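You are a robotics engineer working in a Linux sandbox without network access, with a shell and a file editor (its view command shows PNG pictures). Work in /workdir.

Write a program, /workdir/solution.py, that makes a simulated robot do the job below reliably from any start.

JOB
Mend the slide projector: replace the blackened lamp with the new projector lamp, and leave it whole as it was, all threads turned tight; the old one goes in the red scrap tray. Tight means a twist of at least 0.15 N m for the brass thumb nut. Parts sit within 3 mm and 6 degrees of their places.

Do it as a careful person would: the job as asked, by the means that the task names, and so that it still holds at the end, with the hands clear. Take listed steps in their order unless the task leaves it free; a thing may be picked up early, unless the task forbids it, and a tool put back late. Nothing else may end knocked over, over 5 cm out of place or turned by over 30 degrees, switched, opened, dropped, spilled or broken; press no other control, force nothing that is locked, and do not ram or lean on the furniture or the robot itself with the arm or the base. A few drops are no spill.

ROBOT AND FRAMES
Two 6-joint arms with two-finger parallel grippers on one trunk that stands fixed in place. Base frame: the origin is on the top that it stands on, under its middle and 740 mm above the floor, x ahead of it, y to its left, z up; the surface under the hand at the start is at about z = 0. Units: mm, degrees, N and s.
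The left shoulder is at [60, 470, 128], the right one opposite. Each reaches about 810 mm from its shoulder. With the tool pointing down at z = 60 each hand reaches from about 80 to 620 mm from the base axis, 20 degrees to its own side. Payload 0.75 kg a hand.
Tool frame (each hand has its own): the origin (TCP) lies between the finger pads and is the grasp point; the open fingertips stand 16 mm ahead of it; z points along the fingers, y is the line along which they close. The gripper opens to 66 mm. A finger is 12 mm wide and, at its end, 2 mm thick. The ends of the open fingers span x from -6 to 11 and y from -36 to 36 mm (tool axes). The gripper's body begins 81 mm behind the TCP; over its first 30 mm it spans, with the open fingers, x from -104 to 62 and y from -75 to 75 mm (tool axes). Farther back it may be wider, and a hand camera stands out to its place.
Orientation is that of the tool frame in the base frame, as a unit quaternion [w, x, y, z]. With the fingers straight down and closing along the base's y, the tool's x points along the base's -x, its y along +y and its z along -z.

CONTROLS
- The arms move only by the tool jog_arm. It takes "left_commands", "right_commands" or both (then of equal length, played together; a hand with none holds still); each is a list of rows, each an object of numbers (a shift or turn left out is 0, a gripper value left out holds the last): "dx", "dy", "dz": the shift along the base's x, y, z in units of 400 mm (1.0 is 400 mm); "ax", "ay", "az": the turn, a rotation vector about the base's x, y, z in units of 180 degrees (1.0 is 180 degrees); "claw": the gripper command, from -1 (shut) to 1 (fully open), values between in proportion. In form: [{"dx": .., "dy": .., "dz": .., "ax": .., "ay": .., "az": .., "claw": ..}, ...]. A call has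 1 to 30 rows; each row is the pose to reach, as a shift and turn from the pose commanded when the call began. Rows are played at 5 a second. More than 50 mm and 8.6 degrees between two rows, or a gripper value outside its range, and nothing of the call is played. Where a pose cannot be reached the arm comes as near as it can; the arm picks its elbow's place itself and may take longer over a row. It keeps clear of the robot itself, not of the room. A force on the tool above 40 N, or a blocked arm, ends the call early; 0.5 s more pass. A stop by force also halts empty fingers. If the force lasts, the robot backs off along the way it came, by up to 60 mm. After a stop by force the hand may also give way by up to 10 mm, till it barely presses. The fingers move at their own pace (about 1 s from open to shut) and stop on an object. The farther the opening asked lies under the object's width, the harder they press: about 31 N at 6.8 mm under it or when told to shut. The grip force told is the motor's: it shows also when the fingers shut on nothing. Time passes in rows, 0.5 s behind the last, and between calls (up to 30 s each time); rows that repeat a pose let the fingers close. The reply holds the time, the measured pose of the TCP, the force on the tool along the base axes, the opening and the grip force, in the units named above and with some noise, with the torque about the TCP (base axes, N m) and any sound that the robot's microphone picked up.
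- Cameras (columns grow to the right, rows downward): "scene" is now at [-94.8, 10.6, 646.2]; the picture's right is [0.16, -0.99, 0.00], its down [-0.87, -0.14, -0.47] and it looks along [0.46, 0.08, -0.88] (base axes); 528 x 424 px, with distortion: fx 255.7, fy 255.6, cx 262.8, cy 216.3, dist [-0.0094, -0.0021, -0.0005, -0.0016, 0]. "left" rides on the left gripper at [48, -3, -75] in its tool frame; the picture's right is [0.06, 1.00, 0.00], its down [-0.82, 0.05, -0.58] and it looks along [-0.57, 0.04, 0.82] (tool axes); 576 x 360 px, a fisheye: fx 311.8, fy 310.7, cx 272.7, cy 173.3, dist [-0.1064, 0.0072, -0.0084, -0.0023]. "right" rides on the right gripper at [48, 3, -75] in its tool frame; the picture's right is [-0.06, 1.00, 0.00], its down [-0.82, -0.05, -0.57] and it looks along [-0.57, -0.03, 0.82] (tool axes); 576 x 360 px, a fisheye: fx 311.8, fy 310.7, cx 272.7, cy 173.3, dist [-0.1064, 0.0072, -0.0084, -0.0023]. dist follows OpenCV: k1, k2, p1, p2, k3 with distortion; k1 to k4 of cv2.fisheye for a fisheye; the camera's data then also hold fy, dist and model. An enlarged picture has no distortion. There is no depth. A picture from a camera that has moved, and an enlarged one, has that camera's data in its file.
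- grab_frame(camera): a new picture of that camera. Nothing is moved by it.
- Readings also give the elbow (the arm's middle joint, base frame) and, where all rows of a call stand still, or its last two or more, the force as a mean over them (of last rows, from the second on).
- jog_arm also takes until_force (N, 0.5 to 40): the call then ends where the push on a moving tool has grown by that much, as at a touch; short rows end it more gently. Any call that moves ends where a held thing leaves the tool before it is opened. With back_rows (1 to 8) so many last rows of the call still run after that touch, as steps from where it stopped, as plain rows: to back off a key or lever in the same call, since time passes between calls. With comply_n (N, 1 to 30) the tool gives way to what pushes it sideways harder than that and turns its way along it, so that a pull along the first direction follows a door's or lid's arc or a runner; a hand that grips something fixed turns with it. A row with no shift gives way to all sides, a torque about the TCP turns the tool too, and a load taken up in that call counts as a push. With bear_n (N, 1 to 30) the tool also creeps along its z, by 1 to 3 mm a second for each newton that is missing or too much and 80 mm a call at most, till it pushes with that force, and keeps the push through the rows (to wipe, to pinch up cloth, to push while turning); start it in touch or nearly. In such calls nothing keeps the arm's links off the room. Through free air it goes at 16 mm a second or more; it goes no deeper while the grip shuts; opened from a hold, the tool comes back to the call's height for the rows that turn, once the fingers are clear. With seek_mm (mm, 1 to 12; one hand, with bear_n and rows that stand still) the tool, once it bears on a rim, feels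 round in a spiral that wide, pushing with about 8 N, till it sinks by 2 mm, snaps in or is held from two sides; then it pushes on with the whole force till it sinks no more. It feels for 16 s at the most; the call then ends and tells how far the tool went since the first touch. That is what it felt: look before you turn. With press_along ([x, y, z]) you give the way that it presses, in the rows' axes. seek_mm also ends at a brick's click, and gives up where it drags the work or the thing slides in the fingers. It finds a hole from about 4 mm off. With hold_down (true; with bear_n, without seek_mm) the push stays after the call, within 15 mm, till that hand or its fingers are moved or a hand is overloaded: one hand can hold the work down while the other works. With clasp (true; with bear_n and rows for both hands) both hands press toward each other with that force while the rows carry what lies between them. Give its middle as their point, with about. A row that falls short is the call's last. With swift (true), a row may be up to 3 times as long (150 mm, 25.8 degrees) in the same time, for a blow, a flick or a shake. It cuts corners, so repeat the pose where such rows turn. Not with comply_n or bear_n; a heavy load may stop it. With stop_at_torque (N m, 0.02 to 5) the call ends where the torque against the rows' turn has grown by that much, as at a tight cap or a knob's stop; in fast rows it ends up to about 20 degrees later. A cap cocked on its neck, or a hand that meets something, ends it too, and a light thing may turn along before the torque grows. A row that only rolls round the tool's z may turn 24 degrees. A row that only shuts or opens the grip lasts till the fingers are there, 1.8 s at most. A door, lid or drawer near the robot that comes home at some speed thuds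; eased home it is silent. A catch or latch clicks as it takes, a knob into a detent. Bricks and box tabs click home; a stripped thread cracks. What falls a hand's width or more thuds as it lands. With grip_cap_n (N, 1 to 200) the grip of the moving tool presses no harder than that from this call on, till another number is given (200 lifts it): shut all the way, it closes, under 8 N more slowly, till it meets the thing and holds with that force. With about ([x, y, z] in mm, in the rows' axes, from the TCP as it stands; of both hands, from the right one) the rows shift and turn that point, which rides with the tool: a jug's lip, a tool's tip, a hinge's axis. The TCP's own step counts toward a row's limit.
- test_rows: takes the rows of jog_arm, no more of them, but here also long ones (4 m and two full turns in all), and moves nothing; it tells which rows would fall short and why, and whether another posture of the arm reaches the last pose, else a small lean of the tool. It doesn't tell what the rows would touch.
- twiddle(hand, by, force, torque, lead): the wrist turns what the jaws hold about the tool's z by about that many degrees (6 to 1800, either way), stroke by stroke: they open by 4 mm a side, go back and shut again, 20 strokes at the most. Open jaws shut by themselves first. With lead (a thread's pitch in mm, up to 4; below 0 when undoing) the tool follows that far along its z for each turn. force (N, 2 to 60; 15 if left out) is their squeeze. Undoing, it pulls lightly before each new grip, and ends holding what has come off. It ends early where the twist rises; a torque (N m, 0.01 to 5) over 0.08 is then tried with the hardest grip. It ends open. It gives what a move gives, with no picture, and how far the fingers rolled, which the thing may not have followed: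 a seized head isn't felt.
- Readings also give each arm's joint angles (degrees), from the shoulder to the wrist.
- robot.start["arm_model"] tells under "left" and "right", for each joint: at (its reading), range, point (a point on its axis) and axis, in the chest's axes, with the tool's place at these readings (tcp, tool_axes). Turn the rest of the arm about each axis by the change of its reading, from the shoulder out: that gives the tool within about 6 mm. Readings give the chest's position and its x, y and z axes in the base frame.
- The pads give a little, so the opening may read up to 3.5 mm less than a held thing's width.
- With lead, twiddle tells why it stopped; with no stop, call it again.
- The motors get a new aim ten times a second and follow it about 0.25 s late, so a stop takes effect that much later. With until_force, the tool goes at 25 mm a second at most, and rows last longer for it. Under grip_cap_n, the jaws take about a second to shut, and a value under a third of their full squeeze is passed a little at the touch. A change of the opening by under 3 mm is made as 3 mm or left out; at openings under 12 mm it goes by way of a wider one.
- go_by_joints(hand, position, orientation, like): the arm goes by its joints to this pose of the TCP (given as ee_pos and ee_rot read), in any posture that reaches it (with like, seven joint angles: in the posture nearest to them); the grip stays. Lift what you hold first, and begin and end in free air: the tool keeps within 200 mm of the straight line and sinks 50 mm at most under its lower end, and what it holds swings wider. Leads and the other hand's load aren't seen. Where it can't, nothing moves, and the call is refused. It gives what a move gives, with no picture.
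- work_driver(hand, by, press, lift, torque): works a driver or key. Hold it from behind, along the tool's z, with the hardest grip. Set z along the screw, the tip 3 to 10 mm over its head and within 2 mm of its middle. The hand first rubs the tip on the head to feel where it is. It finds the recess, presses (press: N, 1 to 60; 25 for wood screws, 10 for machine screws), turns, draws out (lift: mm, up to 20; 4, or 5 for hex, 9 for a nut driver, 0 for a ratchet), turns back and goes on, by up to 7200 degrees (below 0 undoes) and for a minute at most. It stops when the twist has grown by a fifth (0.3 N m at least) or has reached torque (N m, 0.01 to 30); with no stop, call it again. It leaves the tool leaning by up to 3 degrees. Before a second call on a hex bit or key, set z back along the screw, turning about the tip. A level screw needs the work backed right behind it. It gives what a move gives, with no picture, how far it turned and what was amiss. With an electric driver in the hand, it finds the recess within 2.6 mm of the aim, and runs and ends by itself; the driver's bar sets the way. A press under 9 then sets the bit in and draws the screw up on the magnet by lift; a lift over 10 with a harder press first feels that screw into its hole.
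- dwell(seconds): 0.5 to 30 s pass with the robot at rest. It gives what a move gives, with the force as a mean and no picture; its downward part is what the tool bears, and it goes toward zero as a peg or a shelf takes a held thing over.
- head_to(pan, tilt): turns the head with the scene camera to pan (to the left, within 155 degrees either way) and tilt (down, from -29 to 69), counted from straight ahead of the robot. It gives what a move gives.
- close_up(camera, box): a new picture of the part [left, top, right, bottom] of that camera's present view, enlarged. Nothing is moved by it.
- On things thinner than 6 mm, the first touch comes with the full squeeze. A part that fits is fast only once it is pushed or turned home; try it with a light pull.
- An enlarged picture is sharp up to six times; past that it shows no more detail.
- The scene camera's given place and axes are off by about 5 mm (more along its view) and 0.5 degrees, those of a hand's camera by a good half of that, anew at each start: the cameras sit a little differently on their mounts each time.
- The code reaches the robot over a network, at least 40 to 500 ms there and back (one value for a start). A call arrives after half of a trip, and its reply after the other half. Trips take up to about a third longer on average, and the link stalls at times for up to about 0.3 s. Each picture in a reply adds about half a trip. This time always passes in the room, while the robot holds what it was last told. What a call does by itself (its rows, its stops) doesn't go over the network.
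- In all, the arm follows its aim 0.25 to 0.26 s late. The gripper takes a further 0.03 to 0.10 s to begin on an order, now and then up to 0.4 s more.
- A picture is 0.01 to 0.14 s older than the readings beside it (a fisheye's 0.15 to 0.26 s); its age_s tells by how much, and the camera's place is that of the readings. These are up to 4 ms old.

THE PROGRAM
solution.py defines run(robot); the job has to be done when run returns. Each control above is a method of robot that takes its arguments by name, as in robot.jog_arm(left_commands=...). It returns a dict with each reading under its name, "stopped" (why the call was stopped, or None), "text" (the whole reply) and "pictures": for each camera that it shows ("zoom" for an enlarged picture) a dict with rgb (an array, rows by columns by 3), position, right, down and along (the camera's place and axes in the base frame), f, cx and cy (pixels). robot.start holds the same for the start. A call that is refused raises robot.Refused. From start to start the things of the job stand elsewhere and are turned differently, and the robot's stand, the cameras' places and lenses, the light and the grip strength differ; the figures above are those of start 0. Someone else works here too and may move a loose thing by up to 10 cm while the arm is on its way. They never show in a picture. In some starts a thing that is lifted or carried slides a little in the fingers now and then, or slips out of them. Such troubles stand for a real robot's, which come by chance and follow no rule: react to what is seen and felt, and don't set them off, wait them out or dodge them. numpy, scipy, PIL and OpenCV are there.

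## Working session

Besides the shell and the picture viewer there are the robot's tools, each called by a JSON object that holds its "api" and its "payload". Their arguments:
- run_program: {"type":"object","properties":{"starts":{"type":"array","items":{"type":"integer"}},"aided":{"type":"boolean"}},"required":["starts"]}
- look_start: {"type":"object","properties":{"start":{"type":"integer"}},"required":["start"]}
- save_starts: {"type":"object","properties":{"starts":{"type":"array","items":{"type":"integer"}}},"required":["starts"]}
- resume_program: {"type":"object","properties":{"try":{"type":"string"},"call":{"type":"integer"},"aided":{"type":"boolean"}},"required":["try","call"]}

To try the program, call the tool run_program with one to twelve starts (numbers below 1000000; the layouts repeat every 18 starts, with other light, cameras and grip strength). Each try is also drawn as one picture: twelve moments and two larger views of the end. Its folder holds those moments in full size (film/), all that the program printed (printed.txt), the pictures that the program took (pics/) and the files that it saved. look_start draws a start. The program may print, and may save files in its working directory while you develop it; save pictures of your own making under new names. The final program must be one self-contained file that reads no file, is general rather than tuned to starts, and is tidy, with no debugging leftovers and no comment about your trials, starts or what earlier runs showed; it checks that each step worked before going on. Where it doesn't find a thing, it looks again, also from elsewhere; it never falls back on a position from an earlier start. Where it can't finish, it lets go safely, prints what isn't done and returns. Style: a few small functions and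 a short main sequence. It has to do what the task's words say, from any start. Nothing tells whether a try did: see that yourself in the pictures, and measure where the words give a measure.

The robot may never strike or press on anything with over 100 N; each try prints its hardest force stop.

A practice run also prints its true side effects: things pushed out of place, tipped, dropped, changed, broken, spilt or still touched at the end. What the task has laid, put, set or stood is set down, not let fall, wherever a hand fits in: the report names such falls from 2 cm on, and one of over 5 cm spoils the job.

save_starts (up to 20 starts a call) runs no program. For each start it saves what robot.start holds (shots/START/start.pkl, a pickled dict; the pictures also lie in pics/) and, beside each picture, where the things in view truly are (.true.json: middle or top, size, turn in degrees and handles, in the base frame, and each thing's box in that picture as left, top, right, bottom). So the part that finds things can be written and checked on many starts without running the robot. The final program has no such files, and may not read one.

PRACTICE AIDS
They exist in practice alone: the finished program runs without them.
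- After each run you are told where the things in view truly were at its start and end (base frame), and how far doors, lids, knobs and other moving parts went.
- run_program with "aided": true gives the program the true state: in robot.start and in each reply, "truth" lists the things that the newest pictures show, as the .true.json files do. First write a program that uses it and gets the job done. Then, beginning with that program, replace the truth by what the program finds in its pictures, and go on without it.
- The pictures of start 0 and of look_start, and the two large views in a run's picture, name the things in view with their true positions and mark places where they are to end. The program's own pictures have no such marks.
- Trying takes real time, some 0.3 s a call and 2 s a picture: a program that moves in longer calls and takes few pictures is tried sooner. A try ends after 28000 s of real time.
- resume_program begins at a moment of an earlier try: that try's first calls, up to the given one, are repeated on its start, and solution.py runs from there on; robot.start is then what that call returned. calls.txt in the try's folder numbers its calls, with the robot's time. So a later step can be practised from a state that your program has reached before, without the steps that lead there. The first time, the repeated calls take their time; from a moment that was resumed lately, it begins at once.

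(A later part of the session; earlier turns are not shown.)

```bash
cd /workdir; ls runs | tail -15; cat zdev.py | head -150
```

```text
034_start7008
034_start8002
034_start9011
038_start200019
038_start200020
038_start200022
038_start200023
038_start200024
038_start200027
038_start200028
038_start200029
038_start200030
038_start200031
038_start200032
038_start200033


# ================= development wrapper (not part of the final program)
import pickle, builtins, base64, zlib, sys, time, traceback, os
np.set_printoptions(precision=2,suppress=True,linewidth=250)
LOG=open('log.txt','w'); D=dict(t=0,b=None,n=0,truth=None,fits=[],cpu=0)
_print=builtins.print
def log(*a): _print(*a,file=LOG,flush=True)
def print(*a): log('PRINT',*a,'<'.join(f.name for f in traceback.extract_tb(sys.exc_info()[2])[:0:-1] if f.name not in('call','w_sight','w_look'))); _print(*a)
def who(k=2):
    f=sys._getframe(k); n=[]
    while f and len(n)<3:
        c=f.f_code.co_name
        if c not in('note_call','by_joints','<lambda>','<listcomp>','<genexpr>','rows','call','attempt','run','w_fit','w_sight','w_look'): n.append(c)
        f=f.f_back
    return '<'.join(n)
class Proxy:
    def __init__(s,r,start): s.r=r; s.start=start; s.Refused=r.Refused
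    def __getattr__(s,name):
        def f(**kw):
            try: r=getattr(s.r,name)(**kw)
            except s.Refused as e: log('REFUSED',name,e,who()); raise
            D['t']=r.get('time_s',D['t']); D['r']=r; D['n']+=1
            if r.get('truth'): D['truth']=r['truth']
            return r
        return f
_call=Arm.call
def call(a,name,aim,**kw):
    q0=a.q; n=D['n']
    try: return _call(a,name,aim,**kw)
    finally:
        if D['n']>n: note_call(a,name,q0)
        else: log('   from',q0.round(0),'to',np.round(kw.get('like',0)))
def note_call(a,name,q0):
    out=D['r']['stopped']; D.setdefault('q',[]).append((a.side,who(),q0,a.q,a.aimed(),a.lag(a.q,a.load(),a.slid),a.slid,a.load())); r=D['r']; h=a.side; b=D['b']; T=a.now()
    if b.projector.T is not None and norm((T[:3,3]-b.projector.T[:3,3])[:2])<75: T=inv(b.projector.T)@T; tag='P'
    else: tag='B'
    extra=[l for l in r['text'].split('\n') if l and not l.startswith(('left_','right_','chest','head','time_s','left joints','right joints','truth'))]
    log(f"{r['time_s']:.1f} {h[0]} {who()} {tag}{T[:3,3].round(1)} ln{np.degrees(T[:2,2]).round(1)} j6 {a.q[5]:.0f} lag{gap(a.read,a.aim)[[0,1,2,5]].round(1) if name=='jog_arm' else ''} F{r[h+'_force']} Mz{r[h+'_ft_torque'][2]} w{a.width}/{r[h+'_finger_force']}",out or '',extra or '')
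Arm.call=call
def overlay(view,things,used):
    im=view.rgb.copy(); rows=outline(view,things,used,6)
    if len(rows):
        cols=[(255,0,255),(255,255,0),(0,255,255),(255,60,60),(80,255,80),(255,255,255)]
        for r,p in zip(rows,view.pixels(placed(rows,[T for _,T in things]))): cv2.circle(im,(int(p[0]*16),int(p[1]*16)),12,cols[int(r[0])%6],-1,cv2.LINE_AA,4)
    return im
def keep(view,things,used,text):
    k=len(D['fits']); D['fits'].append(0)
    if OPT.get('pics',1):
        im=overlay(view,things,used); cv2.putText(im,f'{k} '+text,(4,16),0,.55,(255,255,0),2); D.setdefault('ims',[]).append(cv2.imencode('.jpg',im[...,::-1],[1,85])[1].tobytes())
    return k
def tr(t):
    key={'projector':'slide','hood':'hood','heat baffle':'baffle','chimney':'chimney','new lamp':'new','old lamp':'blackened','scrap tray':'tray','lamp board':'board','thumb nut':'nut'}[t.name]
    c=[np.array(x['centre'])-t.middle() for x in D['truth'] or [] if key in x['name'] and 'centre' in x]
    return ('err',min(c,key=norm).round(1),'tilt',[x.get('tilt') for x in D['truth'] if key in x['name']]) if c else ''
_fit=Bench.fit
def w_fit(b,view,eye,loose,*a,**k):
    t0=time.process_time(); out=_fit(b,view,eye,loose,*a,**k); fit,share,poses=out; names=[t.name for t in loose]
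    n=keep(view,fit.scenes(fit.x)[0],range(len(loose)),f'{names[0]} {share:.2f}')
    if OPT.get('raw'): D.setdefault('raw',{})[n]=dict(view={k:v for k,v in view.__dict__.items() if k not in('tones','hues','pose')},eye=eye.side,state=state(b,False))
    x=fit.x.reshape(-1,6)
    log(f"  FIT{n} {eye.side[0]} {who()} {share:.2f} n{len(fit.off)} {time.process_time()-t0:.1f}s",'cam '+str(x[0].round(1)) if norm(x[0])>.02 else '',*[f"| {t.name} {fit.share(i,2):.2f} {x[i+1].round(1)}" for i,t in enumerate(loose) if norm(x[i+1])>.02])
    return out
Bench.fit=w_fit
_look=Bench.look
def w_look(b,eye,t,*a,**k):
    s=_look(b,eye,t,*a,**k); log('   ->',t.name,t.middle().round(1),'axis',t.now()[:3,2].round(2),'yaw',round(bearing(t.now()[:,0])),*(('inhand',apply(inv(t.T),TIPS).round(1),inv(t.T)[:3,2].round(3)) if isinstance(t.on,Arm) else ()),*tr(t)); return s
Bench.look=w_look
_sf=Bench.sight_fingers
def w_sf(b,arm):
    F=[]; oi=Fit.__init__
    def init(f,*a,**k): oi(f,*a,**k); F.append(f)
    Fit.__init__=init
    try: _sf(b,arm)
    finally: Fit.__init__=oi
    f=max(F,key=lambda f:f.share(px=2)); n=''; log(f'  FIT{n} fingers',[round(g.share(px=2),2) for g in F],f.x,np.sqrt(np.diag(f.cov)))
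Bench.sight_fingers=w_sf
_cal=calibrate
def calibrate(b,arm): _cal(b,arm); x=b.belief[arm.side]; log('CAL',arm.side,x[:6],x[24:30],x[30:],b.projector.T[:2,3],bearing(b.projector.T[:,0]),*tr(b.hood))
_mis=misfit
def misfit(b,arm,p): r=_mis(b,arm,p); log('MISFIT',p.name,np.round(r,1),gap(p.seat,p.T),*tr(p)); return r
_tg=tighten
def tighten(*a): r=_tg(*a); log('TIGHTEN',round(r,3)); return r
SH=[FINGERS[-1],FINGERS[1],HAND,FOREARM,UPPER_ARM]
def bare(v): return {k:(x if k!='rgb' else None) for k,x in v.__dict__.items() if k not in('tones','hues','pose')}
def state(b,full=True):
    ids=b.things+b.arms; ix=lambda o:None if o is None else ids.index(o)
    st=dict(x=b.belief.x.copy(),things=[(ix(t.on),t.T) for t in b.things],main=ix(getattr(b,'main',None)),
      arms=[dict({n:getattr(a,n) for n in('mount','aim','span','q','read','width')},held=ix(a.held),lagm=(a.lag.gains.copy(),a.lag.cov.copy())) for a in b.arms])
    if full:
        s=b.robot.start; start={k:v for k,v in s.items() if k not in('pictures','truth')}; start['pictures']={k:dict(p,rgb=np.zeros(p['rgb'].shape[:2]+(0,),np.uint8)) for k,p in s['pictures'].items()}
        st.update(start=start,cov=b.belief.cov.copy(),holds=[[tuple(h) for h in t.holds] for t in (b.hood,b.baffle)],maps=(None if b.bare is None else np.float16(b.bare),None if b.bare is None else np.float16(b.to_wall)),reserved=[(SH.index(s),T) for s,T in b.reserved],head=bare(b.head.lens),
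          extra={k:v for k,v in b.__dict__.items() if isinstance(v,(int,float,bool))})
    return st
def restore(b,st):
    ids=b.things+b.arms; ob=lambda i:None if i is None else ids[i]
    b.belief.x=st['x']; b.main=ob(st['main'])
    for t,(o,T) in zip(b.things,st['things']): t.on,t.T=ob(o),T
    for a,d in zip(b.arms,st['arms']): a.__dict__.update(d); a.held=ob(d['held']); a.lag.gains,a.lag.cov=d.get('lagm',(a.lag.gains,a.lag.cov))
    if 'cov' in st:
        b.belief.cov=st['cov']; b.bare,b.to_wall=(np.float64(m) for m in st['maps']); b.reserved=[(SH[i],T) for i,T in st['reserved']]; b.head.lens.__dict__.update(st['head']); b.__dict__.update(st['extra'])
        for t,h in zip((b.hood,b.baffle),st['holds']): t.holds=[Hold(*x) for x in h]
def flush():
    pickle.dump(D.get('ims',[]),open('ims.pkl','wb'))
    pickle.dump(D.get('q',[]),open('q.pkl','wb'))
    if 'raw' in D: pickle.dump(D['raw'],open('raw.pkl','wb'))
_steps=steps_of; _Bench=Bench; _attempt=attempt; _run=run
def attempt(b,step,things,*a):
    i=D['i']=D['i']+1; log(f'===== STEP {i}',step.__name__,[getattr(t,'name','') for t in things],'t',D['t'],'cpu',round(time.process_time()))
    try: ok=_attempt(b,step,things,*a,**({'tries':OPT['tries']} if 'tries' in OPT and not a else {}))
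    except BaseException: log(traceback.format_exc()); raise
    finally: flush()
    b.robot.dwell(seconds=.5) if OPT.get('mark',0) else None
    D.setdefault('states',{})[i]=(D['n'],state(b)); pickle.dump(D['states'],open('states.pkl','wb')); log('CHECKPOINT',i,'calls',D['n'],ok); return ok
def run(robot):
    global Bench,steps_of
    st=pickle.loads(zlib.decompress(base64.b64decode(OPT['state']))) if 'state' in OPT else None
    if not st: pickle.dump({k:v for k,v in robot.start.items() if k!='truth'},open('start.pkl','wb'))
    first=OPT.get('first',0); D['i']=first-1; D['n']=OPT.get('calls',0)
    def make(r):
        b=D['b']=_Bench(r)
        if st: restore(b,st)
        return b
    Bench=make; steps_of=lambda b:_steps(b)[first:OPT.get('last',99)+1]
    try: _run(Proxy(robot,st['start'] if st else robot.start))
    finally: flush(); log('END t',D['t'],'cpu',round(time.process_time()))
```

```bash
cd /workdir && cat src/b_fit.py | sed -n 150,321p; cat off.py; cat mkdrop.sh sum.sh lg.sh
```

```text
    clear = mid ** 2 / (mid ** 2 + (2 * EDGE) ** 2)
    score = np.where((mid >= g[:, :-2]) & (mid > g[:, 2:]) & (mid > EDGE / 2), clear, 0) * np.exp(-0.5 * (s / spread) ** 2)
    best, i = score.argmax(1), np.arange(len(uv))
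    lo, top, hi = g[i, best], g[i, best + 1], g[i, best + 2]
    off = s[best] + np.clip(0.5 * (hi - lo) / np.maximum(2 * top - lo - hi, 1e-9), -0.5, 0.5)
    return uv + off[:, None] * normal, normal, np.where(score[i, best] > 0, clear[i, best], 0)


class Fit:
    """Moves the things in one or more views till their edges lie on the pictures' edges.

    scenes(x) gives for each view its things as [(pieces, pose in the camera's frame)]; x is drawn
    toward 0 with the given spread; `used` tells which things count, the others only hide."""

    def __init__(self, views, scenes, spread, used, x=None, steps=(8, 5, 3, 2, 1.5, 1.5), gap_px=5):
        spread = np.asarray(spread, float)
        prior = np.diag(spread ** -2.) if spread.ndim == 1 else np.linalg.inv(spread)
        self.views, self.scenes = views, scenes
        self.x = np.zeros(len(prior)) if x is None else np.array(x, float)
        self.info = np.zeros_like(prior)
        for px in steps:
            self.rows = [outline(v, s, used, gap_px * (2 if px > 3 else 1)) for v, s in zip(views, scenes(self.x))]
            if sum(map(len, self.rows)) < 6:
                self.off = self.weight = self.thing = np.zeros(0)
                break
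            self.found = [match(v, r, [T for _, T in s], px) if len(r) else (np.zeros((0, 2)),) * 2 + (np.zeros(0),)
                          for v, r, s in zip(views, self.rows, scenes(self.x))]
            self.weight = np.concatenate([f[2] for f in self.found])
            self.thing = np.concatenate([r[:, 0] for r in self.rows])
            start, off = self.x, self.misses(self.x)
            J = np.column_stack([(self.misses(start + d) - off) / 0.01 for d in 0.01 * np.eye(len(start))])
            for _ in range(4):
                self.off = off + J @ (self.x - start)
                w = self.weight / (1 + (self.off / (0.5 * px)) ** 2) / (4 * max(px / 1.5, 1))
                self.info = J.T @ (J * w[:, None])
                self.x = self.x - np.linalg.solve(self.info + prior, J.T @ (w * self.off) + prior @ self.x)
        self.cov = np.linalg.inv(self.info + prior)

    def misses(self, x):
        return np.concatenate([((v.pixels(placed(r, [T for _, T in s])) - f[0]) * f[1]).sum(1)
                               for v, r, s, f in zip(self.views, self.rows, self.scenes(x), self.found)])

    def share(self, thing=None, px=1.2):
        """The part of the outline (of that thing) that lies on an edge; a short outline counts less."""
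        of = self.thing == thing if thing is not None else self.thing >= 0
        return float(np.sum((np.abs(self.off[of]) < px) & (self.weight[of] > 0.15)) / max(of.sum(), 30))


def shifts(view, things, used, reach, most=4):
    """The turns of the camera (about its own x and y) that best slide the outline onto edges."""
    rows = outline(view, things, used, 8)
    if len(rows) < 6:
        return [np.zeros(3)]
    uv, normal, _ = across(view, rows, [T for _, T in things], 1)
    gx, gy = (cv2.Sobel(tones(view), cv2.CV_32F, i, 1 - i) / 8 for i in (1, 0))
    way = np.round(np.arctan2(normal[:, 1], normal[:, 0]) / np.pi * 8).astype(int) % 8
    score = np.zeros((2 * reach + 1,) * 2, np.float32)
    for k in set(way):
        c, s = np.cos(k * np.pi / 8), np.sin(k * np.pi / 8)
        g = np.maximum(((c * gx + s * gy) ** 2 - 3 * (c * gy - s * gx) ** 2).sum(2), 0).astype(np.float32)
        g = np.pad(cv2.GaussianBlur(cv2.dilate(g / (g + 4 * EDGE ** 2), np.ones((3, 3))), (0, 0), 2.5), reach)
        for u, v in uv[way == k].round().astype(int):
            score += g[v:v + 2 * reach + 1, u:u + 2 * reach + 1]
    v, u = np.nonzero(score >= cv2.dilate(score, np.ones((11, 11))))
    best = np.argsort(-score[v, u])[:most]
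    a, b = view.rays(uv.mean(0) + np.column_stack([u[best], v[best]]) - reach), view.rays(uv.mean(0))
    return list(np.degrees(np.cross(a, b)))


# ---------------------------------------------------------------- colours, and finding things by them
# Tints are log(red / green) and log(blue / green), counted from the table's in the same camera.

TINTS = {'teal': (-0.15, 0.08), 'brass': (0.27, -0.7), 'red': (0.75, 0.), 'blue': (-0.24, 0.55), 'wood': (0.25, -0.15),
         'copper': (0.5, -0.4), 'steel': (0.06, 0.17), 'dark': None}


def hues(view):
    if not hasattr(view, 'hues'):
        t = np.log(cv2.GaussianBlur(view.rgb.astype(np.float32), (0, 0), 1.) + 4)
        view.hues = np.dstack([t[..., 0] - t[..., 1], t[..., 2] - t[..., 1], t[..., 1]])
    return view.hues


def table_hue(view):
    """The commonest colour of what lies in front of the robot."""
    spots = np.mgrid[0:450:8, -400:400:8, 0:1].reshape(3, -1).T
    q = apply(inv(view.T), spots)
    uv = view.pixels(q).round().astype(int)
    uv = uv[view.inside(uv) & (q[:, 2] > 50)]
    seen = hues(view)[uv[:, 1], uv[:, 0]]
    seen = seen[seen[:, 2] > np.percentile(seen[:, 2], 80) - 0.6]
    hue = np.median(seen, 0)
    for reach in (0.12, 0.08, 0.05, 0.05):
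        hue = np.median(seen[np.linalg.norm(seen[:, :2] - hue[:2], axis=1) < reach], 0)
    return hue


def tinted(view, table, tint):
    """For each pixel, from 0 to 1, how well it shows this tint."""
    off = hues(view) - table.astype(np.float32)
    light = np.clip(2.5 * off[..., 2] + 2.6, 0, 1)
    if tint == 'dark':
        return 1 - np.clip(2.5 * off[..., 2] + 1.7, 0, 1)
    if tint == 'table':
        return light * np.exp(-0.5 * ((off[..., :2] ** 2).sum(2) / 0.04 ** 2 + np.maximum(off[..., 2], 0) ** 2 / 0.2 ** 2))
    want = np.float32(TINTS[tint])
    much = np.clip(off[..., :2] @ want / (want @ want), 0.7, 1.7)
    near = np.exp(-0.5 * ((off[..., :2] - much[..., None] * want) ** 2).sum(2) / (0.02 + 0.2 * norm(want)) ** 2)
    return near * light if tint == 'steel' else near


def paint(view, scene, value=lambda piece: 1):
    """A picture of scene = [(pieces, pose in the camera's frame)], each piece with its value."""
    out = np.zeros((view.h, view.w), np.uint8)
    pieces = [(s, apply(T, s.pts)) for some, T in scene for s in some if isinstance(s, Solid)]
    for s, q in sorted(pieces, key=lambda p: -np.linalg.norm(p[1], axis=1).mean()):
        if q[:, 2].max() > 20:
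            cv2.fillConvexPoly(out, cv2.convexHull(np.clip(view.pixels(q), -4000, 4000).round().astype(np.int32)), value(s))
    return out


def on_level(view, uv, z):
    """Where the ray through a pixel is at this height."""
    ray = view.T[:3, :3] @ view.rays(np.asarray(uv, float))
    return view.T[:3, 3] + ray * (z - view.T[2, 3]) / min(ray[2], -0.05)


def guesses(view, thing, parts, others, likely):
    """Poses of a thing on the table (with its parts, [(pieces, pose on it)]) that suit the colours, best first.

    others: what else is known to be in the picture; likely(point) tells where the thing may be."""
    names, table, eye = list(TINTS), table_hue(view), inv(view.T)
    unknown = cv2.dilate(paint(view, others), np.ones((3, 3))) > 0
    maps = {k: np.where(unknown, 0, 2 * tinted(view, table, k) ** 0.5 - 1).astype(np.float32)
            for k in {s.tint for some, _ in parts for s in some if s.tint}}
    _, _, stats, centres = cv2.connectedComponentsWithStats(np.uint8(maps[thing.tint] > 0.3))
    blobs = [centres[i] for i in np.argsort(-stats[:, 4]) if i and stats[i, 4] > 5]
    out = []
    for rest in thing.rests:
        middle = apply(rest, thing.centre)
        period = thing.period if rest[2, 2] ** 2 > 0.5 else 360
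        for seed in [p for p in (on_level(view, uv, middle[2]) for uv in blobs[:60]) if likely(p)][:5]:
            for yaw in np.arange(0, max(period, 1), 12):
                T = thing.resting(seed, yaw, rest)
                drawn = paint(view, [(some, eye @ T @ at) for some, at in parts], lambda s: names.index(s.tint) + 1 if s.tint else 99)
                cover, shift = slide(drawn, {names.index(k) + 1: m for k, m in maps.items()})
                out.append((cover, pose(on_level(view, view.pixels(apply(eye, seed)) + shift, seed[2]) - seed) @ T))
    distinct = []
    for cover, T in sorted(out, key=lambda g: -g[0]):
        if cover > 0.05 and likely(apply(T, thing.centre)) and all(norm(gap(T, other) * (1, 1, 1, 0.8, 0.8, 0.8)) > 30 for other in distinct):
            distinct.append(T)
        if len(distinct) == 4:
            break
    return distinct


def slide(drawn, maps):
    """How well, from -1 to 1, a drawing's values can be laid on their maps, and the shift that does it."""
    x, y, w, h = cv2.boundingRect(drawn)
    if w * h < 9 or w * h > drawn.size * 0.9:
        return -1., np.zeros(2)
    r, total, weight = int(0.5 * max(w, h)) + 2, 0, 0
    for value, m in maps.items():
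        mask = np.float32(drawn[y:y + h, x:x + w] == value)
        if mask.any():
            window = cv2.getRectSubPix(m, (w + 2 * r, h + 2 * r), (x + (w - 1) / 2, y + (h - 1) / 2))
            total = total + cv2.matchTemplate(window, mask, cv2.TM_CCORR) / mask.sum() ** 0.7
            weight += mask.sum() ** 0.3
    if not weight:
        return -1., np.zeros(2)
    _, best, _, at = cv2.minMaxLoc(total)
    return best / weight, np.array(at, float) - r
"""offline helpers: rebuild a bench from a run"""
from dev import *
OPT={}
import builtins,base64,zlib,traceback
_src=open('/workdir/zdev.py').read()
exec(_src[_src.index('SH=[FINGERS'):_src.index('def flush')])
class Dummy:
    Refused=KeyError
    def __init__(s,start): s.start=start
def rundir(run): return glob.glob(f'/workdir/runs/{run}*')[0]
def start_of(run):
    n=int(rundir(run).split('start')[1]); p=f'/workdir/shots/{n}/start.pkl'
    if os.path.exists(p): return pickle.load(open(p,'rb'))
    st=pickle.load(open(rundir(run)+'/start.pkl','rb')); return st
def rawbench(run,n,raw={}):
    if run not in raw: raw[run]=pickle.load(open(rundir(run)+'/raw.pkl','rb'))
    r=raw[run][n]; b=Bench(Dummy(start_of(run))); restore(b,r['state'])
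    v=View.__new__(View); v.__dict__=dict(r['view'])
    eye={'head':b.head,'left':b.arms[0],'right':b.arms[1]}[r['eye']]
    return b,v,eye
def scatter(pts,title='',ylim=None,W=420,H=300):
    """pts: (x,y,rgb,size)"""
    im=np.full((H,W,3),255,np.uint8); xs=np.array([p[0] for p in pts]); ys=np.array([p[1] for p in pts])
    x0,x1=xs.min()-1e-3,xs.max()+1e-3; y0,y1=ylim or (ys.min()-1e-3,ys.max()+1e-3)
    P=lambda x,y:(int(35+(x-x0)/(x1-x0)*(W-45)),int(H-18-(y-y0)/(y1-y0)*(H-30)))
    for y in np.linspace(y0,y1,9): cv2.line(im,P(x0,y),P(x1,y),(220,220,220)); cv2.putText(im,f'{y:.2f}',(0,P(x0,y)[1]+3),0,.33,(0,0,0))
    for x in np.linspace(x0,x1,5): cv2.putText(im,f'{x:.0f}',(P(x,y0)[0]-12,H-4),0,.35,(0,0,0))
    for x,y,c,s in pts: cv2.circle(im,P(x,y),s,c,-1 if s<4 else 1,cv2.LINE_AA)
    cv2.putText(im,title,(40,12),0,.45,(0,0,0)); return im
#!/bin/bash
# mkdrop.sh RUN_start seed "things"
(echo; echo "OPT_SEED=$2; OPT_THINGS='$3'"; cat xdrop.py) > /tmp/xd.py; python3 mk.py raw=1 tries=1 from=$1:6 x=/tmp/xd.py
#!/bin/bash
# sum.sh RUN : one-screen summary of each start
for d in /workdir/runs/$1*; do python3 - $d <<'PY'
import sys,re
d=sys.argv[1]; L=open(d+'/log.txt').read().split('\n'); step=0; out=[]; tw=[]; last={}; worst=0
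for l in L:
    if l.startswith('====='): step=l.split()[2]
    if l.startswith('PRINT') and 'Done.' not in l: out.append(f'  s{step} '+l[6:170])
    if l.startswith('TIGHTEN'): tw.append(f'{step}:{float(l.split()[1]):.2f}')
    if l.startswith('MISFIT'): worst=max(worst,float(re.search(r'\[ *([0-9.]+)',l).group(1)))
    if 'jaws<grasp' in l: last={}
    m=re.search(r'-> (.*?) \[.*inhand \[([^\]]*)\]',l)
    if m:
        v=[float(x) for x in m.group(2).split()]
        if m.group(1) in last and abs(v[2]-last[m.group(1)][2])>2.5: out.append(f'  s{step} slide {m.group(1)} {last[m.group(1)][2]} -> {v[2]}')
        last[m.group(1)]=v
    if l.startswith('END'): end=l
print(d.split('/')[-1],end,'misfit',worst,'twists',' '.join(tw),'refused',sum(l.startswith('REFUSED') for l in L)); print(*out,sep='\n') if out else 0
PY
done
#!/bin/bash
# lg.sh RUN pattern [width]
for d in /workdir/runs/$1*; do echo "## $d"; grep -v '^  File\|^    [a-z~^]\|^      ' $d/log.txt | grep -- "$2" | cut -c1-${3:-200}; done
```

```bash
cd /workdir && awk '/STEP 9/,/STEP 10/' runs/038_start200024/log.txt | cut -c1-190 | grep -v 'swing\|way' | head -90
```

```text
===== STEP 9 put_on ['heat baffle'] t 553.5 cpu 29
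555.8 r jaws<grip<pick P[  2.5   3.9 166.5] ln[ 0.3 -0.6] j6 112 lag[-1.7  1.8 18.8  0.4] F[-0.6, -1.1, -2.9] Mz-0.07 w25.9/0.1  
  FIT64 r look<measure<grip 0.98 n694 0.1s  | heat baffle 1.00 [ 0.2 -0.2 -1.3 -0.1  0.  -0.2]
   -> heat baffle [119.8  79.4   8.7] axis [ 0.01 -0.    1.  ] yaw -9 err [-0.8  0.6  0.3] tilt [0]
561.7 r jaws<grip<pick B[121.6  79.2  79.3] ln[-0.9  0.1] j6 -91 lag[-1.3  3.7 10.5 -0.1] F[-0.5, -10.9, -0.1] Mz0.09 w25.9/0.0  
563.0 r go<reach<grip B[122.3  78.9  47. ] ln[-0.8 -0. ] j6 -91 lag[ 3.7  1.   4.1 -0.5] F[0.5, 0.3, 1.9] Mz0.01 w25.9/0.0  
  FIT65 r look<measure<grip 0.97 n635 0.1s  | heat baffle 1.00 [ 0.5 -0.  -1.5  0.1 -0.1  0.1]
   -> heat baffle [120.4  79.4   7.2] axis [ 0.01 -0.    1.  ] yaw -9 err [-1.4  0.6  1.8] tilt [0]
564.1 r go<settle<grip B[122.5  78.9  44.1] ln[-0.8  0.2] j6 -91 lag[4.  1.  5.5 0.3] F[-1.4, 1.2, 2.3] Mz-0.09 w25.9/0.1  
565.0 r go<feel<grip B[123.2  78.8  36.5] ln[-0.8  0.3] j6 -91 lag[3.5 1.2 5.  0.2] F[0.2, 0.6, 2.1] Mz-0.06 w25.9/0.1  
566.1 r go<feel<grip B[124.   78.3  26.2] ln[-0.4  0.2] j6 -91 lag[-2.7  2.6  6.4  0.5] F[0.7, -0.1, 1.5] Mz-0.03 w25.9/0.0  
567.0 r go<feel<grip B[122.3  79.   18.1] ln[-0.8 -0. ] j6 -91 lag[-2.3  2.   5.5 -0.2] F[0.3, 1.4, 3.1] Mz0.06 w25.9/0.0  
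568.2 r jaws<grasp<grip B[122.1  79.2  17.5] ln[-0.6  0.1] j6 -91 lag[-2.1  1.9  6.1 -0.2] F[1.5, 2.6, 5.3] Mz0.02 w11.2/32.9  
569.1 r jaws<grasp<grip B[122.1  79.2  17.5] ln[-0.6  0.1] j6 -91 lag[-2.1  1.9  6.1 -0.2] F[1.3, 2.9, 6.7] Mz0.07 w11.2/33.6  
571.8 r go<lift_out<pick B[121.5  77.6  22.4] ln[-0.8 -0.2] j6 -91 lag[-0.8  8.7 29.3 -0.1] F[1.0, 1.2, -5.2] Mz0.06 w11.2/33.0  
572.6 r go<settle<lift_out B[121.5  77.8  23.3] ln[-0.8 -0.1] j6 -91 lag[ 0.6  8.3 28.4  0. ] F[0.8, 3.4, -4.0] Mz0.03 w11.2/33.0  
573.5 r go<settle<lift_out B[121.5  78.7  25.7] ln[-0.8 -0. ] j6 -91 lag[ 0.9  7.9 27.5 -0. ] F[0.8, -0.1, -4.3] Mz0.05 w11.2/32.9  
574.8 r go<lift_out<pick B[122.9  78.6  45.2] ln[-0.4 -0.3] j6 -91 lag[-0.3  7.1 29.4 -0.1] F[-0.5, 2.2, -4.2] Mz0.03 w11.2/32.8  
  FIT66 r look<lift_out<pick 0.99 n462 0.1s  | heat baffle 1.00 [ 0.1  1.1 -1.5  0.2 -0.4  0.1]
   -> heat baffle [121.4  79.8  36.4] axis [-0.    0.01  1.  ] yaw -9 inhand [-0.8 -1.1  1.5] [-0.01  0.   -1.  ] err [-1.4  0.2 -0.4] tilt [1]
  FIT67 r look<lower_in<seat 0.99 n450 0.1s  | heat baffle 0.99 [-0.1  0.1  0.1 -0.2  0.3 -0.2]
   -> heat baffle [306.2 -51.2 194.5] axis [0.   0.01 1.  ] yaw 102 inhand [-1.  -1.1  1.6] [-0. -0. -1.] err [-2.2 -0.8 -0.5] tilt [0]
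581.4 r go<lower_in<seat P[  1.6  -1.4 197. ] ln[-0.3  0.1] j6 43 lag[ 0.1 -2.3 18.9 -0.5] F[6.0, 10.3, 2.1] Mz0.07 w11.2/32.7  
  FIT68 r sight<lower_in<seat 0.92 n868 0.1s cam [ 0.6  0.8 -0.1  0.1 -0.1 -0. ] | heat baffle 0.99 [-0.1 -0.  -0.   0.  -0.   0.1]
582.7 r go<settle<lower_in P[  1.6  -0.8 195.4] ln[-0.1 -0.1] j6 43 lag[ 0.7 -2.3 18.   0.2] F[5.2, 9.2, 0.8] Mz-0.07 w11.2/33.4  
583.5 r go<feel<lower_in P[  1.1  -0.9 192.7] ln[-0.2  0. ] j6 43 lag[ 0.7 -1.7 17.9  0.3] F[4.7, 10.1, 0.1] Mz-0.09 w11.2/32.9  
584.5 r go<feel<lower_in P[  1.3  -1.  191.2] ln[-0.1 -0.1] j6 43 lag[ 0.5 -1.8 16.5  0.3] F[5.4, 8.1, 3.0] Mz-0.04 w11.2/33.3  
585.6 r go<feel<lower_in P[  1.4  -1.4 188.5] ln[-0.  -0.2] j6 43 lag[ 0.2 -1.9 16.2  0.2] F[4.9, 7.2, 1.5] Mz0.02 w11.2/33.1  
586.5 r go<feel<lower_in P[  1.4  -1.5 188.1] ln[ 0.  -0.1] j6 43 lag[-0.1 -1.7 15.8  0.3] F[3.7, 6.9, 1.9] Mz0.02 w11.2/33.3  
587.4 r go<lower_in<seat P[  1.3  -1.5 186.5] ln[-0.2 -0.3] j6 43 lag[-2.4 -0.2 16.9  0.6] F[5.2, 7.2, 0.4] Mz-0.02 w11.2/33.3  
  FIT69 r sight<lower_in<seat 0.92 n896 0.1s cam [ 0.6 -0.1 -0.3 -0.1 -0.1 -0.1] | heat baffle 1.00 [ 0.   0.  -0.  -0.  -0.  -0.1]
588.7 r go<settle<lower_in P[  1.5  -1.2 181.6] ln[-0.  -0.5] j6 43 lag[ 0.6 -1.8 18.8  0.1] F[5.5, 9.0, 0.3] Mz-0.09 w11.2/33.0  
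590.6 r go<feel<lower_in P[  1.3  -1.  180. ] ln[ 0.  -0.3] j6 44 lag[ 1.6 -0.1  4.4 -0.1] F[-3.9, -5.1, 1.4] Mz-0.05 w11.2/33.6  
591.4 r go<feel<lower_in P[  1.3  -1.1 180. ] ln[ 0.  -0.3] j6 44 lag[ 1.5 -0.   1.4 -0.7] F[-1.2, -0.8, 7.4] Mz0.04 w11.2/32.4  
592.7 r go<lower_in<seat P[  1.1  -0.4 185.5] ln[0.1 0. ] j6 44 lag[ 3.   1.8 10.3 -0.6] F[-4.2, -8.0, -4.2] Mz0.07 w11.2/32.9  
  FIT70 r sight<lower_in<seat 0.93 n908 0.1s cam [ 0.1 -0.3  0.4 -0.  -0.   0. ] | heat baffle 0.99 [ 0.   0.  -0.2 -0.4 -0.  -0. ]
594.0 r go<settle<lower_in P[  0.9  -1.4 183.6] ln[-0.2 -0.4] j6 43 lag[-2.6  0.5 16.8  0.2] F[4.3, 7.5, 0.0] Mz0.06 w11.2/32.6  
594.9 r go<settle<lower_in P[  1.2  -0.6 180.9] ln[-0.2 -0.7] j6 43 lag[-2.   0.6 19.   0.5] F[5.3, 8.2, 0.3] Mz-0.05 w11.2/33.0  
595.8 r go<settle<lower_in P[  1.7  -0.2 182. ] ln[-0.2 -0.4] j6 43 lag[ 3.6  2.  10.7 -0.6] F[-5.7, -7.1, -4.8] Mz0.07 w11.2/32.9  
596.7 r go<settle<lower_in P[  1.3  -1.5 181.8] ln[-0.  -0.4] j6 43 lag[ 4.2  2.4 11.  -0.6] F[-4.0, -7.4, -1.9] Mz0.07 w11.2/32.5  
598.1 r go<feel<lower_in P[  1.1  -1.4 179.7] ln[-0.2 -0.5] j6 43 lag[-1.3  2.   4.6  0.1] F[3.7, 3.9, 8.5] Mz0.04 w11.2/33.3  
599.0 r go<feel<lower_in P[  1.1  -1.4 179.6] ln[-0.1 -0.7] j6 43 lag[-1.4  2.   1.9  0.7] F[2.1, 2.6, 10.3] Mz-0.02 w11.2/32.8  
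600.3 r go<lower_in<seat P[  1.6  -1.6 183.9] ln[-0.7 -0.2] j6 43 lag[ 4.2  1.6 11.9  0.1] F[-7.3, -10.2, -4.9] Mz-0.01 w11.2/33.0  
  FIT71 r sight<lower_in<seat 0.92 n896 0.1s cam [ 0.   0.2  0.1  0.  -0.1 -0. ] | heat baffle 1.00 [ 0.   0.  -0.1 -0.3  0.  -0.1]
601.6 r go<settle<lower_in P[  1.5  -1.6 181.9] ln[-0.4 -0.4] j6 43 lag[ 3.5 -2.5 18.8 -0.7] F[2.7, 7.8, 0.9] Mz0.09 w11.2/33.4  
602.4 r go<settle<lower_in P[  1.3  -1.4 182. ] ln[-0.  -0.8] j6 43 lag[ 4.  -2.3 18.9 -0.6] F[3.9, 8.7, 1.6] Mz0.08 w11.2/33.3  
603.3 r go<settle<lower_in P[  1.3  -1.4 182. ] ln[-0.1 -0.7] j6 43 lag[ 6.4  1.3 11.5  0.1] F[-7.0, -8.4, -4.1] Mz-0.08 w11.2/32.9  
604.2 r go<settle<lower_in P[  1.3  -1.4 182. ] ln[-0.1 -0.7] j6 43 lag[ 6.7  1.5 11.6  0.2] F[-6.6, -8.0, -3.3] Mz-0.09 w11.2/32.7  
605.1 r go<settle<lower_in P[  1.3  -1.4 182.1] ln[-0.1 -0.7] j6 43 lag[ 7.   1.6 11.5  0.3] F[-6.6, -8.3, -3.5] Mz-0.1 w11.2/33.6  
606.5 r go<feel<lower_in P[  1.5  -1.7 180.4] ln[-0.3 -0.9] j6 43 lag[ 5.7 -0.6  4.2  0.1] F[-5.4, -5.0, 2.3] Mz-0.09 w11.2/32.7  
607.6 r go<feel<lower_in P[  1.5  -1.6 179.6] ln[-0.4 -0.7] j6 43 lag[ 4.4  0.3  2.1 -0.1] F[-1.3, -0.4, 7.5] Mz-0.1 w11.2/33.0  
609.3 r go<lower_in<seat P[  1.7  -1.5 185.8] ln[-0.3 -0.8] j6 43 lag[-2.6  2.8 24.2 -0. ] F[-0.2, -3.2, -6.0] Mz0.14 w11.2/32.9  
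  FIT72 r sight<lower_in<seat 0.93 n892 0.1s cam [ 0.6  0.5  0.3  0.1 -0.2 -0. ] | heat baffle 1.00 [ 0.  0.  0.  0.  0. -0.]
610.5 r go<settle<lower_in P[  1.2  -1.1 184.6] ln[ 0.1 -1. ] j6 43 lag[ 0.2 -1.1 17.2 -0.3] F[4.4, 7.4, 1.4] Mz0.17 w11.2/32.7  
611.4 r go<settle<lower_in P[  1.3  -0.7 181.2] ln[ 0.  -0.9] j6 43 lag[-3.4  3.2  5.2  0.9] F[-0.2, -0.3, 1.1] Mz-0.03 w11.2/32.8  
612.3 r go<settle<lower_in P[  1.7  -0.4 180.8] ln[-0.4 -0.8] j6 43 lag[-2.2  5.4 11.6  0.1] F[-3.6, -9.6, -3.0] Mz0.2 w11.2/33.0  
613.1 r go<settle<lower_in P[  1.5  -0.1 181.8] ln[-0.3 -0.9] j6 43 lag[-4.7  1.  19.7  0.2] F[5.2, 8.5, 0.1] Mz0.07 w11.2/32.7  
614.0 r go<settle<lower_in P[  1.7   0.3 182. ] ln[-0.2 -0.8] j6 43 lag[-4.5  1.  19.7  0.8] F[4.4, 6.6, -0.5] Mz-0.04 w11.2/32.7  
615.1 r go<feel<lower_in P[  1.6   0.7 179.9] ln[-0.2 -0.8] j6 43 lag[-3.9  1.6 18.7 -0. ] F[5.8, 7.4, 1.0] Mz0.12 w11.2/33.1  
616.2 r go<feel<lower_in P[  1.5   0.8 180.1] ln[ 0.1 -1.2] j6 43 lag[-3.4  1.7 15.1 -0. ] F[5.8, 7.3, 3.6] Mz0.12 w11.2/32.8  
617.2 r go<lower_in<seat P[  1.6  -1.4 183.4] ln[-0.3 -0.4] j6 43 lag[ 2.4  4.  12.6  0.1] F[-6.7, -9.1, -5.5] Mz-0.2 w11.2/32.8  
  FIT73 r sight<lower_in<seat 0.93 n894 0.1s cam [-0.2 -0.1 -0.4 -0.   0.  -0. ] | heat baffle 1.00 [-0.  -0.  -0.   0.1  0.  -0. ]
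618.6 r go<settle<lower_in P[  1.4  -1.4 183.9] ln[-0.  -0.7] j6 43 lag[-0.5  0.7 18.4 -0.7] F[4.5, 5.9, 1.2] Mz0.17 w11.2/32.8  
619.4 r go<settle<lower_in P[  1.3  -1.4 183.9] ln[-0.1 -0.6] j6 43 lag[-1.7  8.2  9.6 -0. ] F[-5.2, -11.9, -2.8] Mz0.24 w11.2/32.8  
620.3 r go<settle<lower_in P[  1.4  -1.4 183.8] ln[-0.2 -0.7] j6 43 lag[-1.9  8.5  8.9 -0. ] F[-5.0, -12.9, -1.5] Mz0.22 w11.2/32.6  
621.2 r go<settle<lower_in P[  1.5  -1.4 183.7] ln[-0.3 -0.6] j6 43 lag[-2.1  9.1  8.3 -0. ] F[-8.1, -14.2, -2.7] Mz0.2 w11.2/33.0  
622.1 r go<settle<lower_in P[  1.6  -1.6 181.5] ln[-0.4 -0.6] j6 43 lag[-4.1  6.7  4.3  0.3] F[0.1, -4.8, 3.4] Mz0.22 w11.2/33.2  
623.2 r go<feel<lower_in P[  1.7  -1.7 179.8] ln[-0.5 -0.5] j6 43 lag[-4.4  7.2  2.7  1.1] F[-0.9, -5.7, 8.3] Mz0.0 w11.2/32.7  
624.6 r go<feel<lower_in P[  1.6  -1.6 179.9] ln[-0.  -0.8] j6 43 lag[-5.2  5.7 14.3  0.9] F[4.9, 2.5, 4.7] Mz-0.04 w11.2/33.0  
626.1 r go<lower_in<seat P[  1.8  -1.5 184. ] ln[ 0.2 -0.8] j6 43 lag[ 0.6  1.5 25.1  0.3] F[-1.4, -1.5, -4.4] Mz-0.09 w11.2/33.1  
  FIT74 r sight<lower_in<seat 0.92 n892 0.1s cam [ 0.1 -0.2 -0.6 -0.  -0.  -0. ] | heat baffle 1.00 [ 0.1  0.   0.  -0.2  0.2 -0.2]
627.3 r go<settle<lower_in P[  0.9  -1.3 183.2] ln[ 0.2 -1.3] j6 43 lag[ 1.2 -1.  18.  -0.3] F[4.1, 6.6, 1.9] Mz0.13 w11.2/33.1  
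628.2 r go<settle<lower_in P[  1.1  -0.5 180. ] ln[ 0.1 -0.7] j6 43 lag[0.7 0.2 5.9 0.4] F[-2.3, -3.6, 1.1] Mz-0.05 w11.2/33.2  
629.1 r go<settle<lower_in P[  1.4  -1.2 184.2] ln[ 0.  -1.1] j6 43 lag[ 2.1 -0.4 22.7  0.1] F[-0.7, -1.4, -5.1] Mz-0.08 w11.2/33.5  
630.0 r go<settle<lower_in P[  1.2  -1.1 184.3] ln[ 0.3 -1.2] j6 43 lag[-0.3 -1.  17.1  0.1] F[5.6, 7.1, 2.2] Mz0.03 w11.2/32.9  
630.8 r go<settle<lower_in P[  1.3  -1.3 182.5] ln[ 0.3 -1.2] j6 43 lag[-0.5 -1.6 17.7 -0.6] F[5.7, 5.8, 1.8] Mz0.15 w11.2/32.7  
631.7 r go<feel<lower_in P[  1.2  -0.9 182.5] ln[ 0.5 -0.9] j6 43 lag[-0.1 -1.5 14.8 -0.5] F[3.3, 4.9, 0.7] Mz0.1 w11.2/32.4  
632.8 r go<feel<lower_in P[  1.   -1.4 180.3] ln[ 0.4 -1.1] j6 43 lag[ 0.5 -2.  14.  -0.3] F[4.3, 6.1, 4.9] Mz0.08 w11.2/32.3  
PRINT Trouble: the heat baffle does not go in lower_in<seat<put_on
634.0 r go<back_off<recover P[  1.9  -2.4 200.5] ln[ 0.5 -1. ] j6 43 lag[ 1.6  0.7 10.9 -0.2] F[-5.7, -7.6, -4.2] Mz0.05 w11.2/33.1  
  FIT75 r look<lower_in<seat 0.99 n454 0.1s  | heat baffle 0.99 [ 0.1 -0.  -0.  -0.   0.  -0.1]
   -> heat baffle [306.5 -50.9 192. ] axis [-0.  0.  1.] yaw 102 inhand [-0.8 -1.2  1.3] [ 0.   -0.01 -1.  ] err [-1.5 -1.1 -1. ] tilt [1]
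636.1 r go<lower_in<seat P[  1.6  -1.  196.7] ln[ 0.2 -0.8] j6 43 lag[-0.7 -1.2 18.9  0.2] F[5.7, 9.1, 1.0] Mz-0.05 w11.2/33.2  
  FIT76 r sight<lower_in<seat 0.91 n856 0.1s cam [ 0.1  0.5  0.6  0.1 -0.1  0. ] | heat baffle 0.99 [-0.1 -0.  -0.   0.1  0.   0.1]
637.4 r go<settle<lower_in P[  1.4  -0.9 193.7] ln[ 0.2 -0.8] j6 43 lag[-0.5 -1.1 19.3  0. ] F[5.1, 8.9, 0.8] Mz-0.05 w11.2/32.8  
638.7 r go<feel<lower_in P[  1.2  -0.5 191.3] ln[ 0.4 -0.8] j6 43 lag[-0.1 -0.6 17.7 -0.6] F[4.0, 7.0, 1.0] Mz0.09 w11.2/32.6  
640.6 r go<feel<lower_in P[  0.5  -0.6 184.6] ln[-0.2 -0.4] j6 43 lag[ 1.7  1.5  7.2 -0.2] F[-2.3, -3.4, -1.6] Mz0.05 w11.2/33.3  
642.2 r go<feel<lower_in P[  0.5  -1.1 184.7] ln[-0.2 -0.7] j6 43 lag[-0.3 -0.2 19.5  0.1] F[1.8, 2.9, -3.0] Mz0.0 w11.2/32.9  
643.1 r go<lower_in<seat P[  1.3  -1.4 185. ] ln[ 0.1 -0.9] j6 43 lag[-1.8 -0.1 18.9 -0.4] F[5.3, 7.2, 1.2] Mz0.13 w11.2/33.7  
  FIT77 r sight<lower_in<seat 0.92 n892 0.1s cam [-0.   0.  -0.2 -0.1  0.1 -0. ] | heat baffle 1.00 [ 0. -0.  0.  0. -0.  0.]
```

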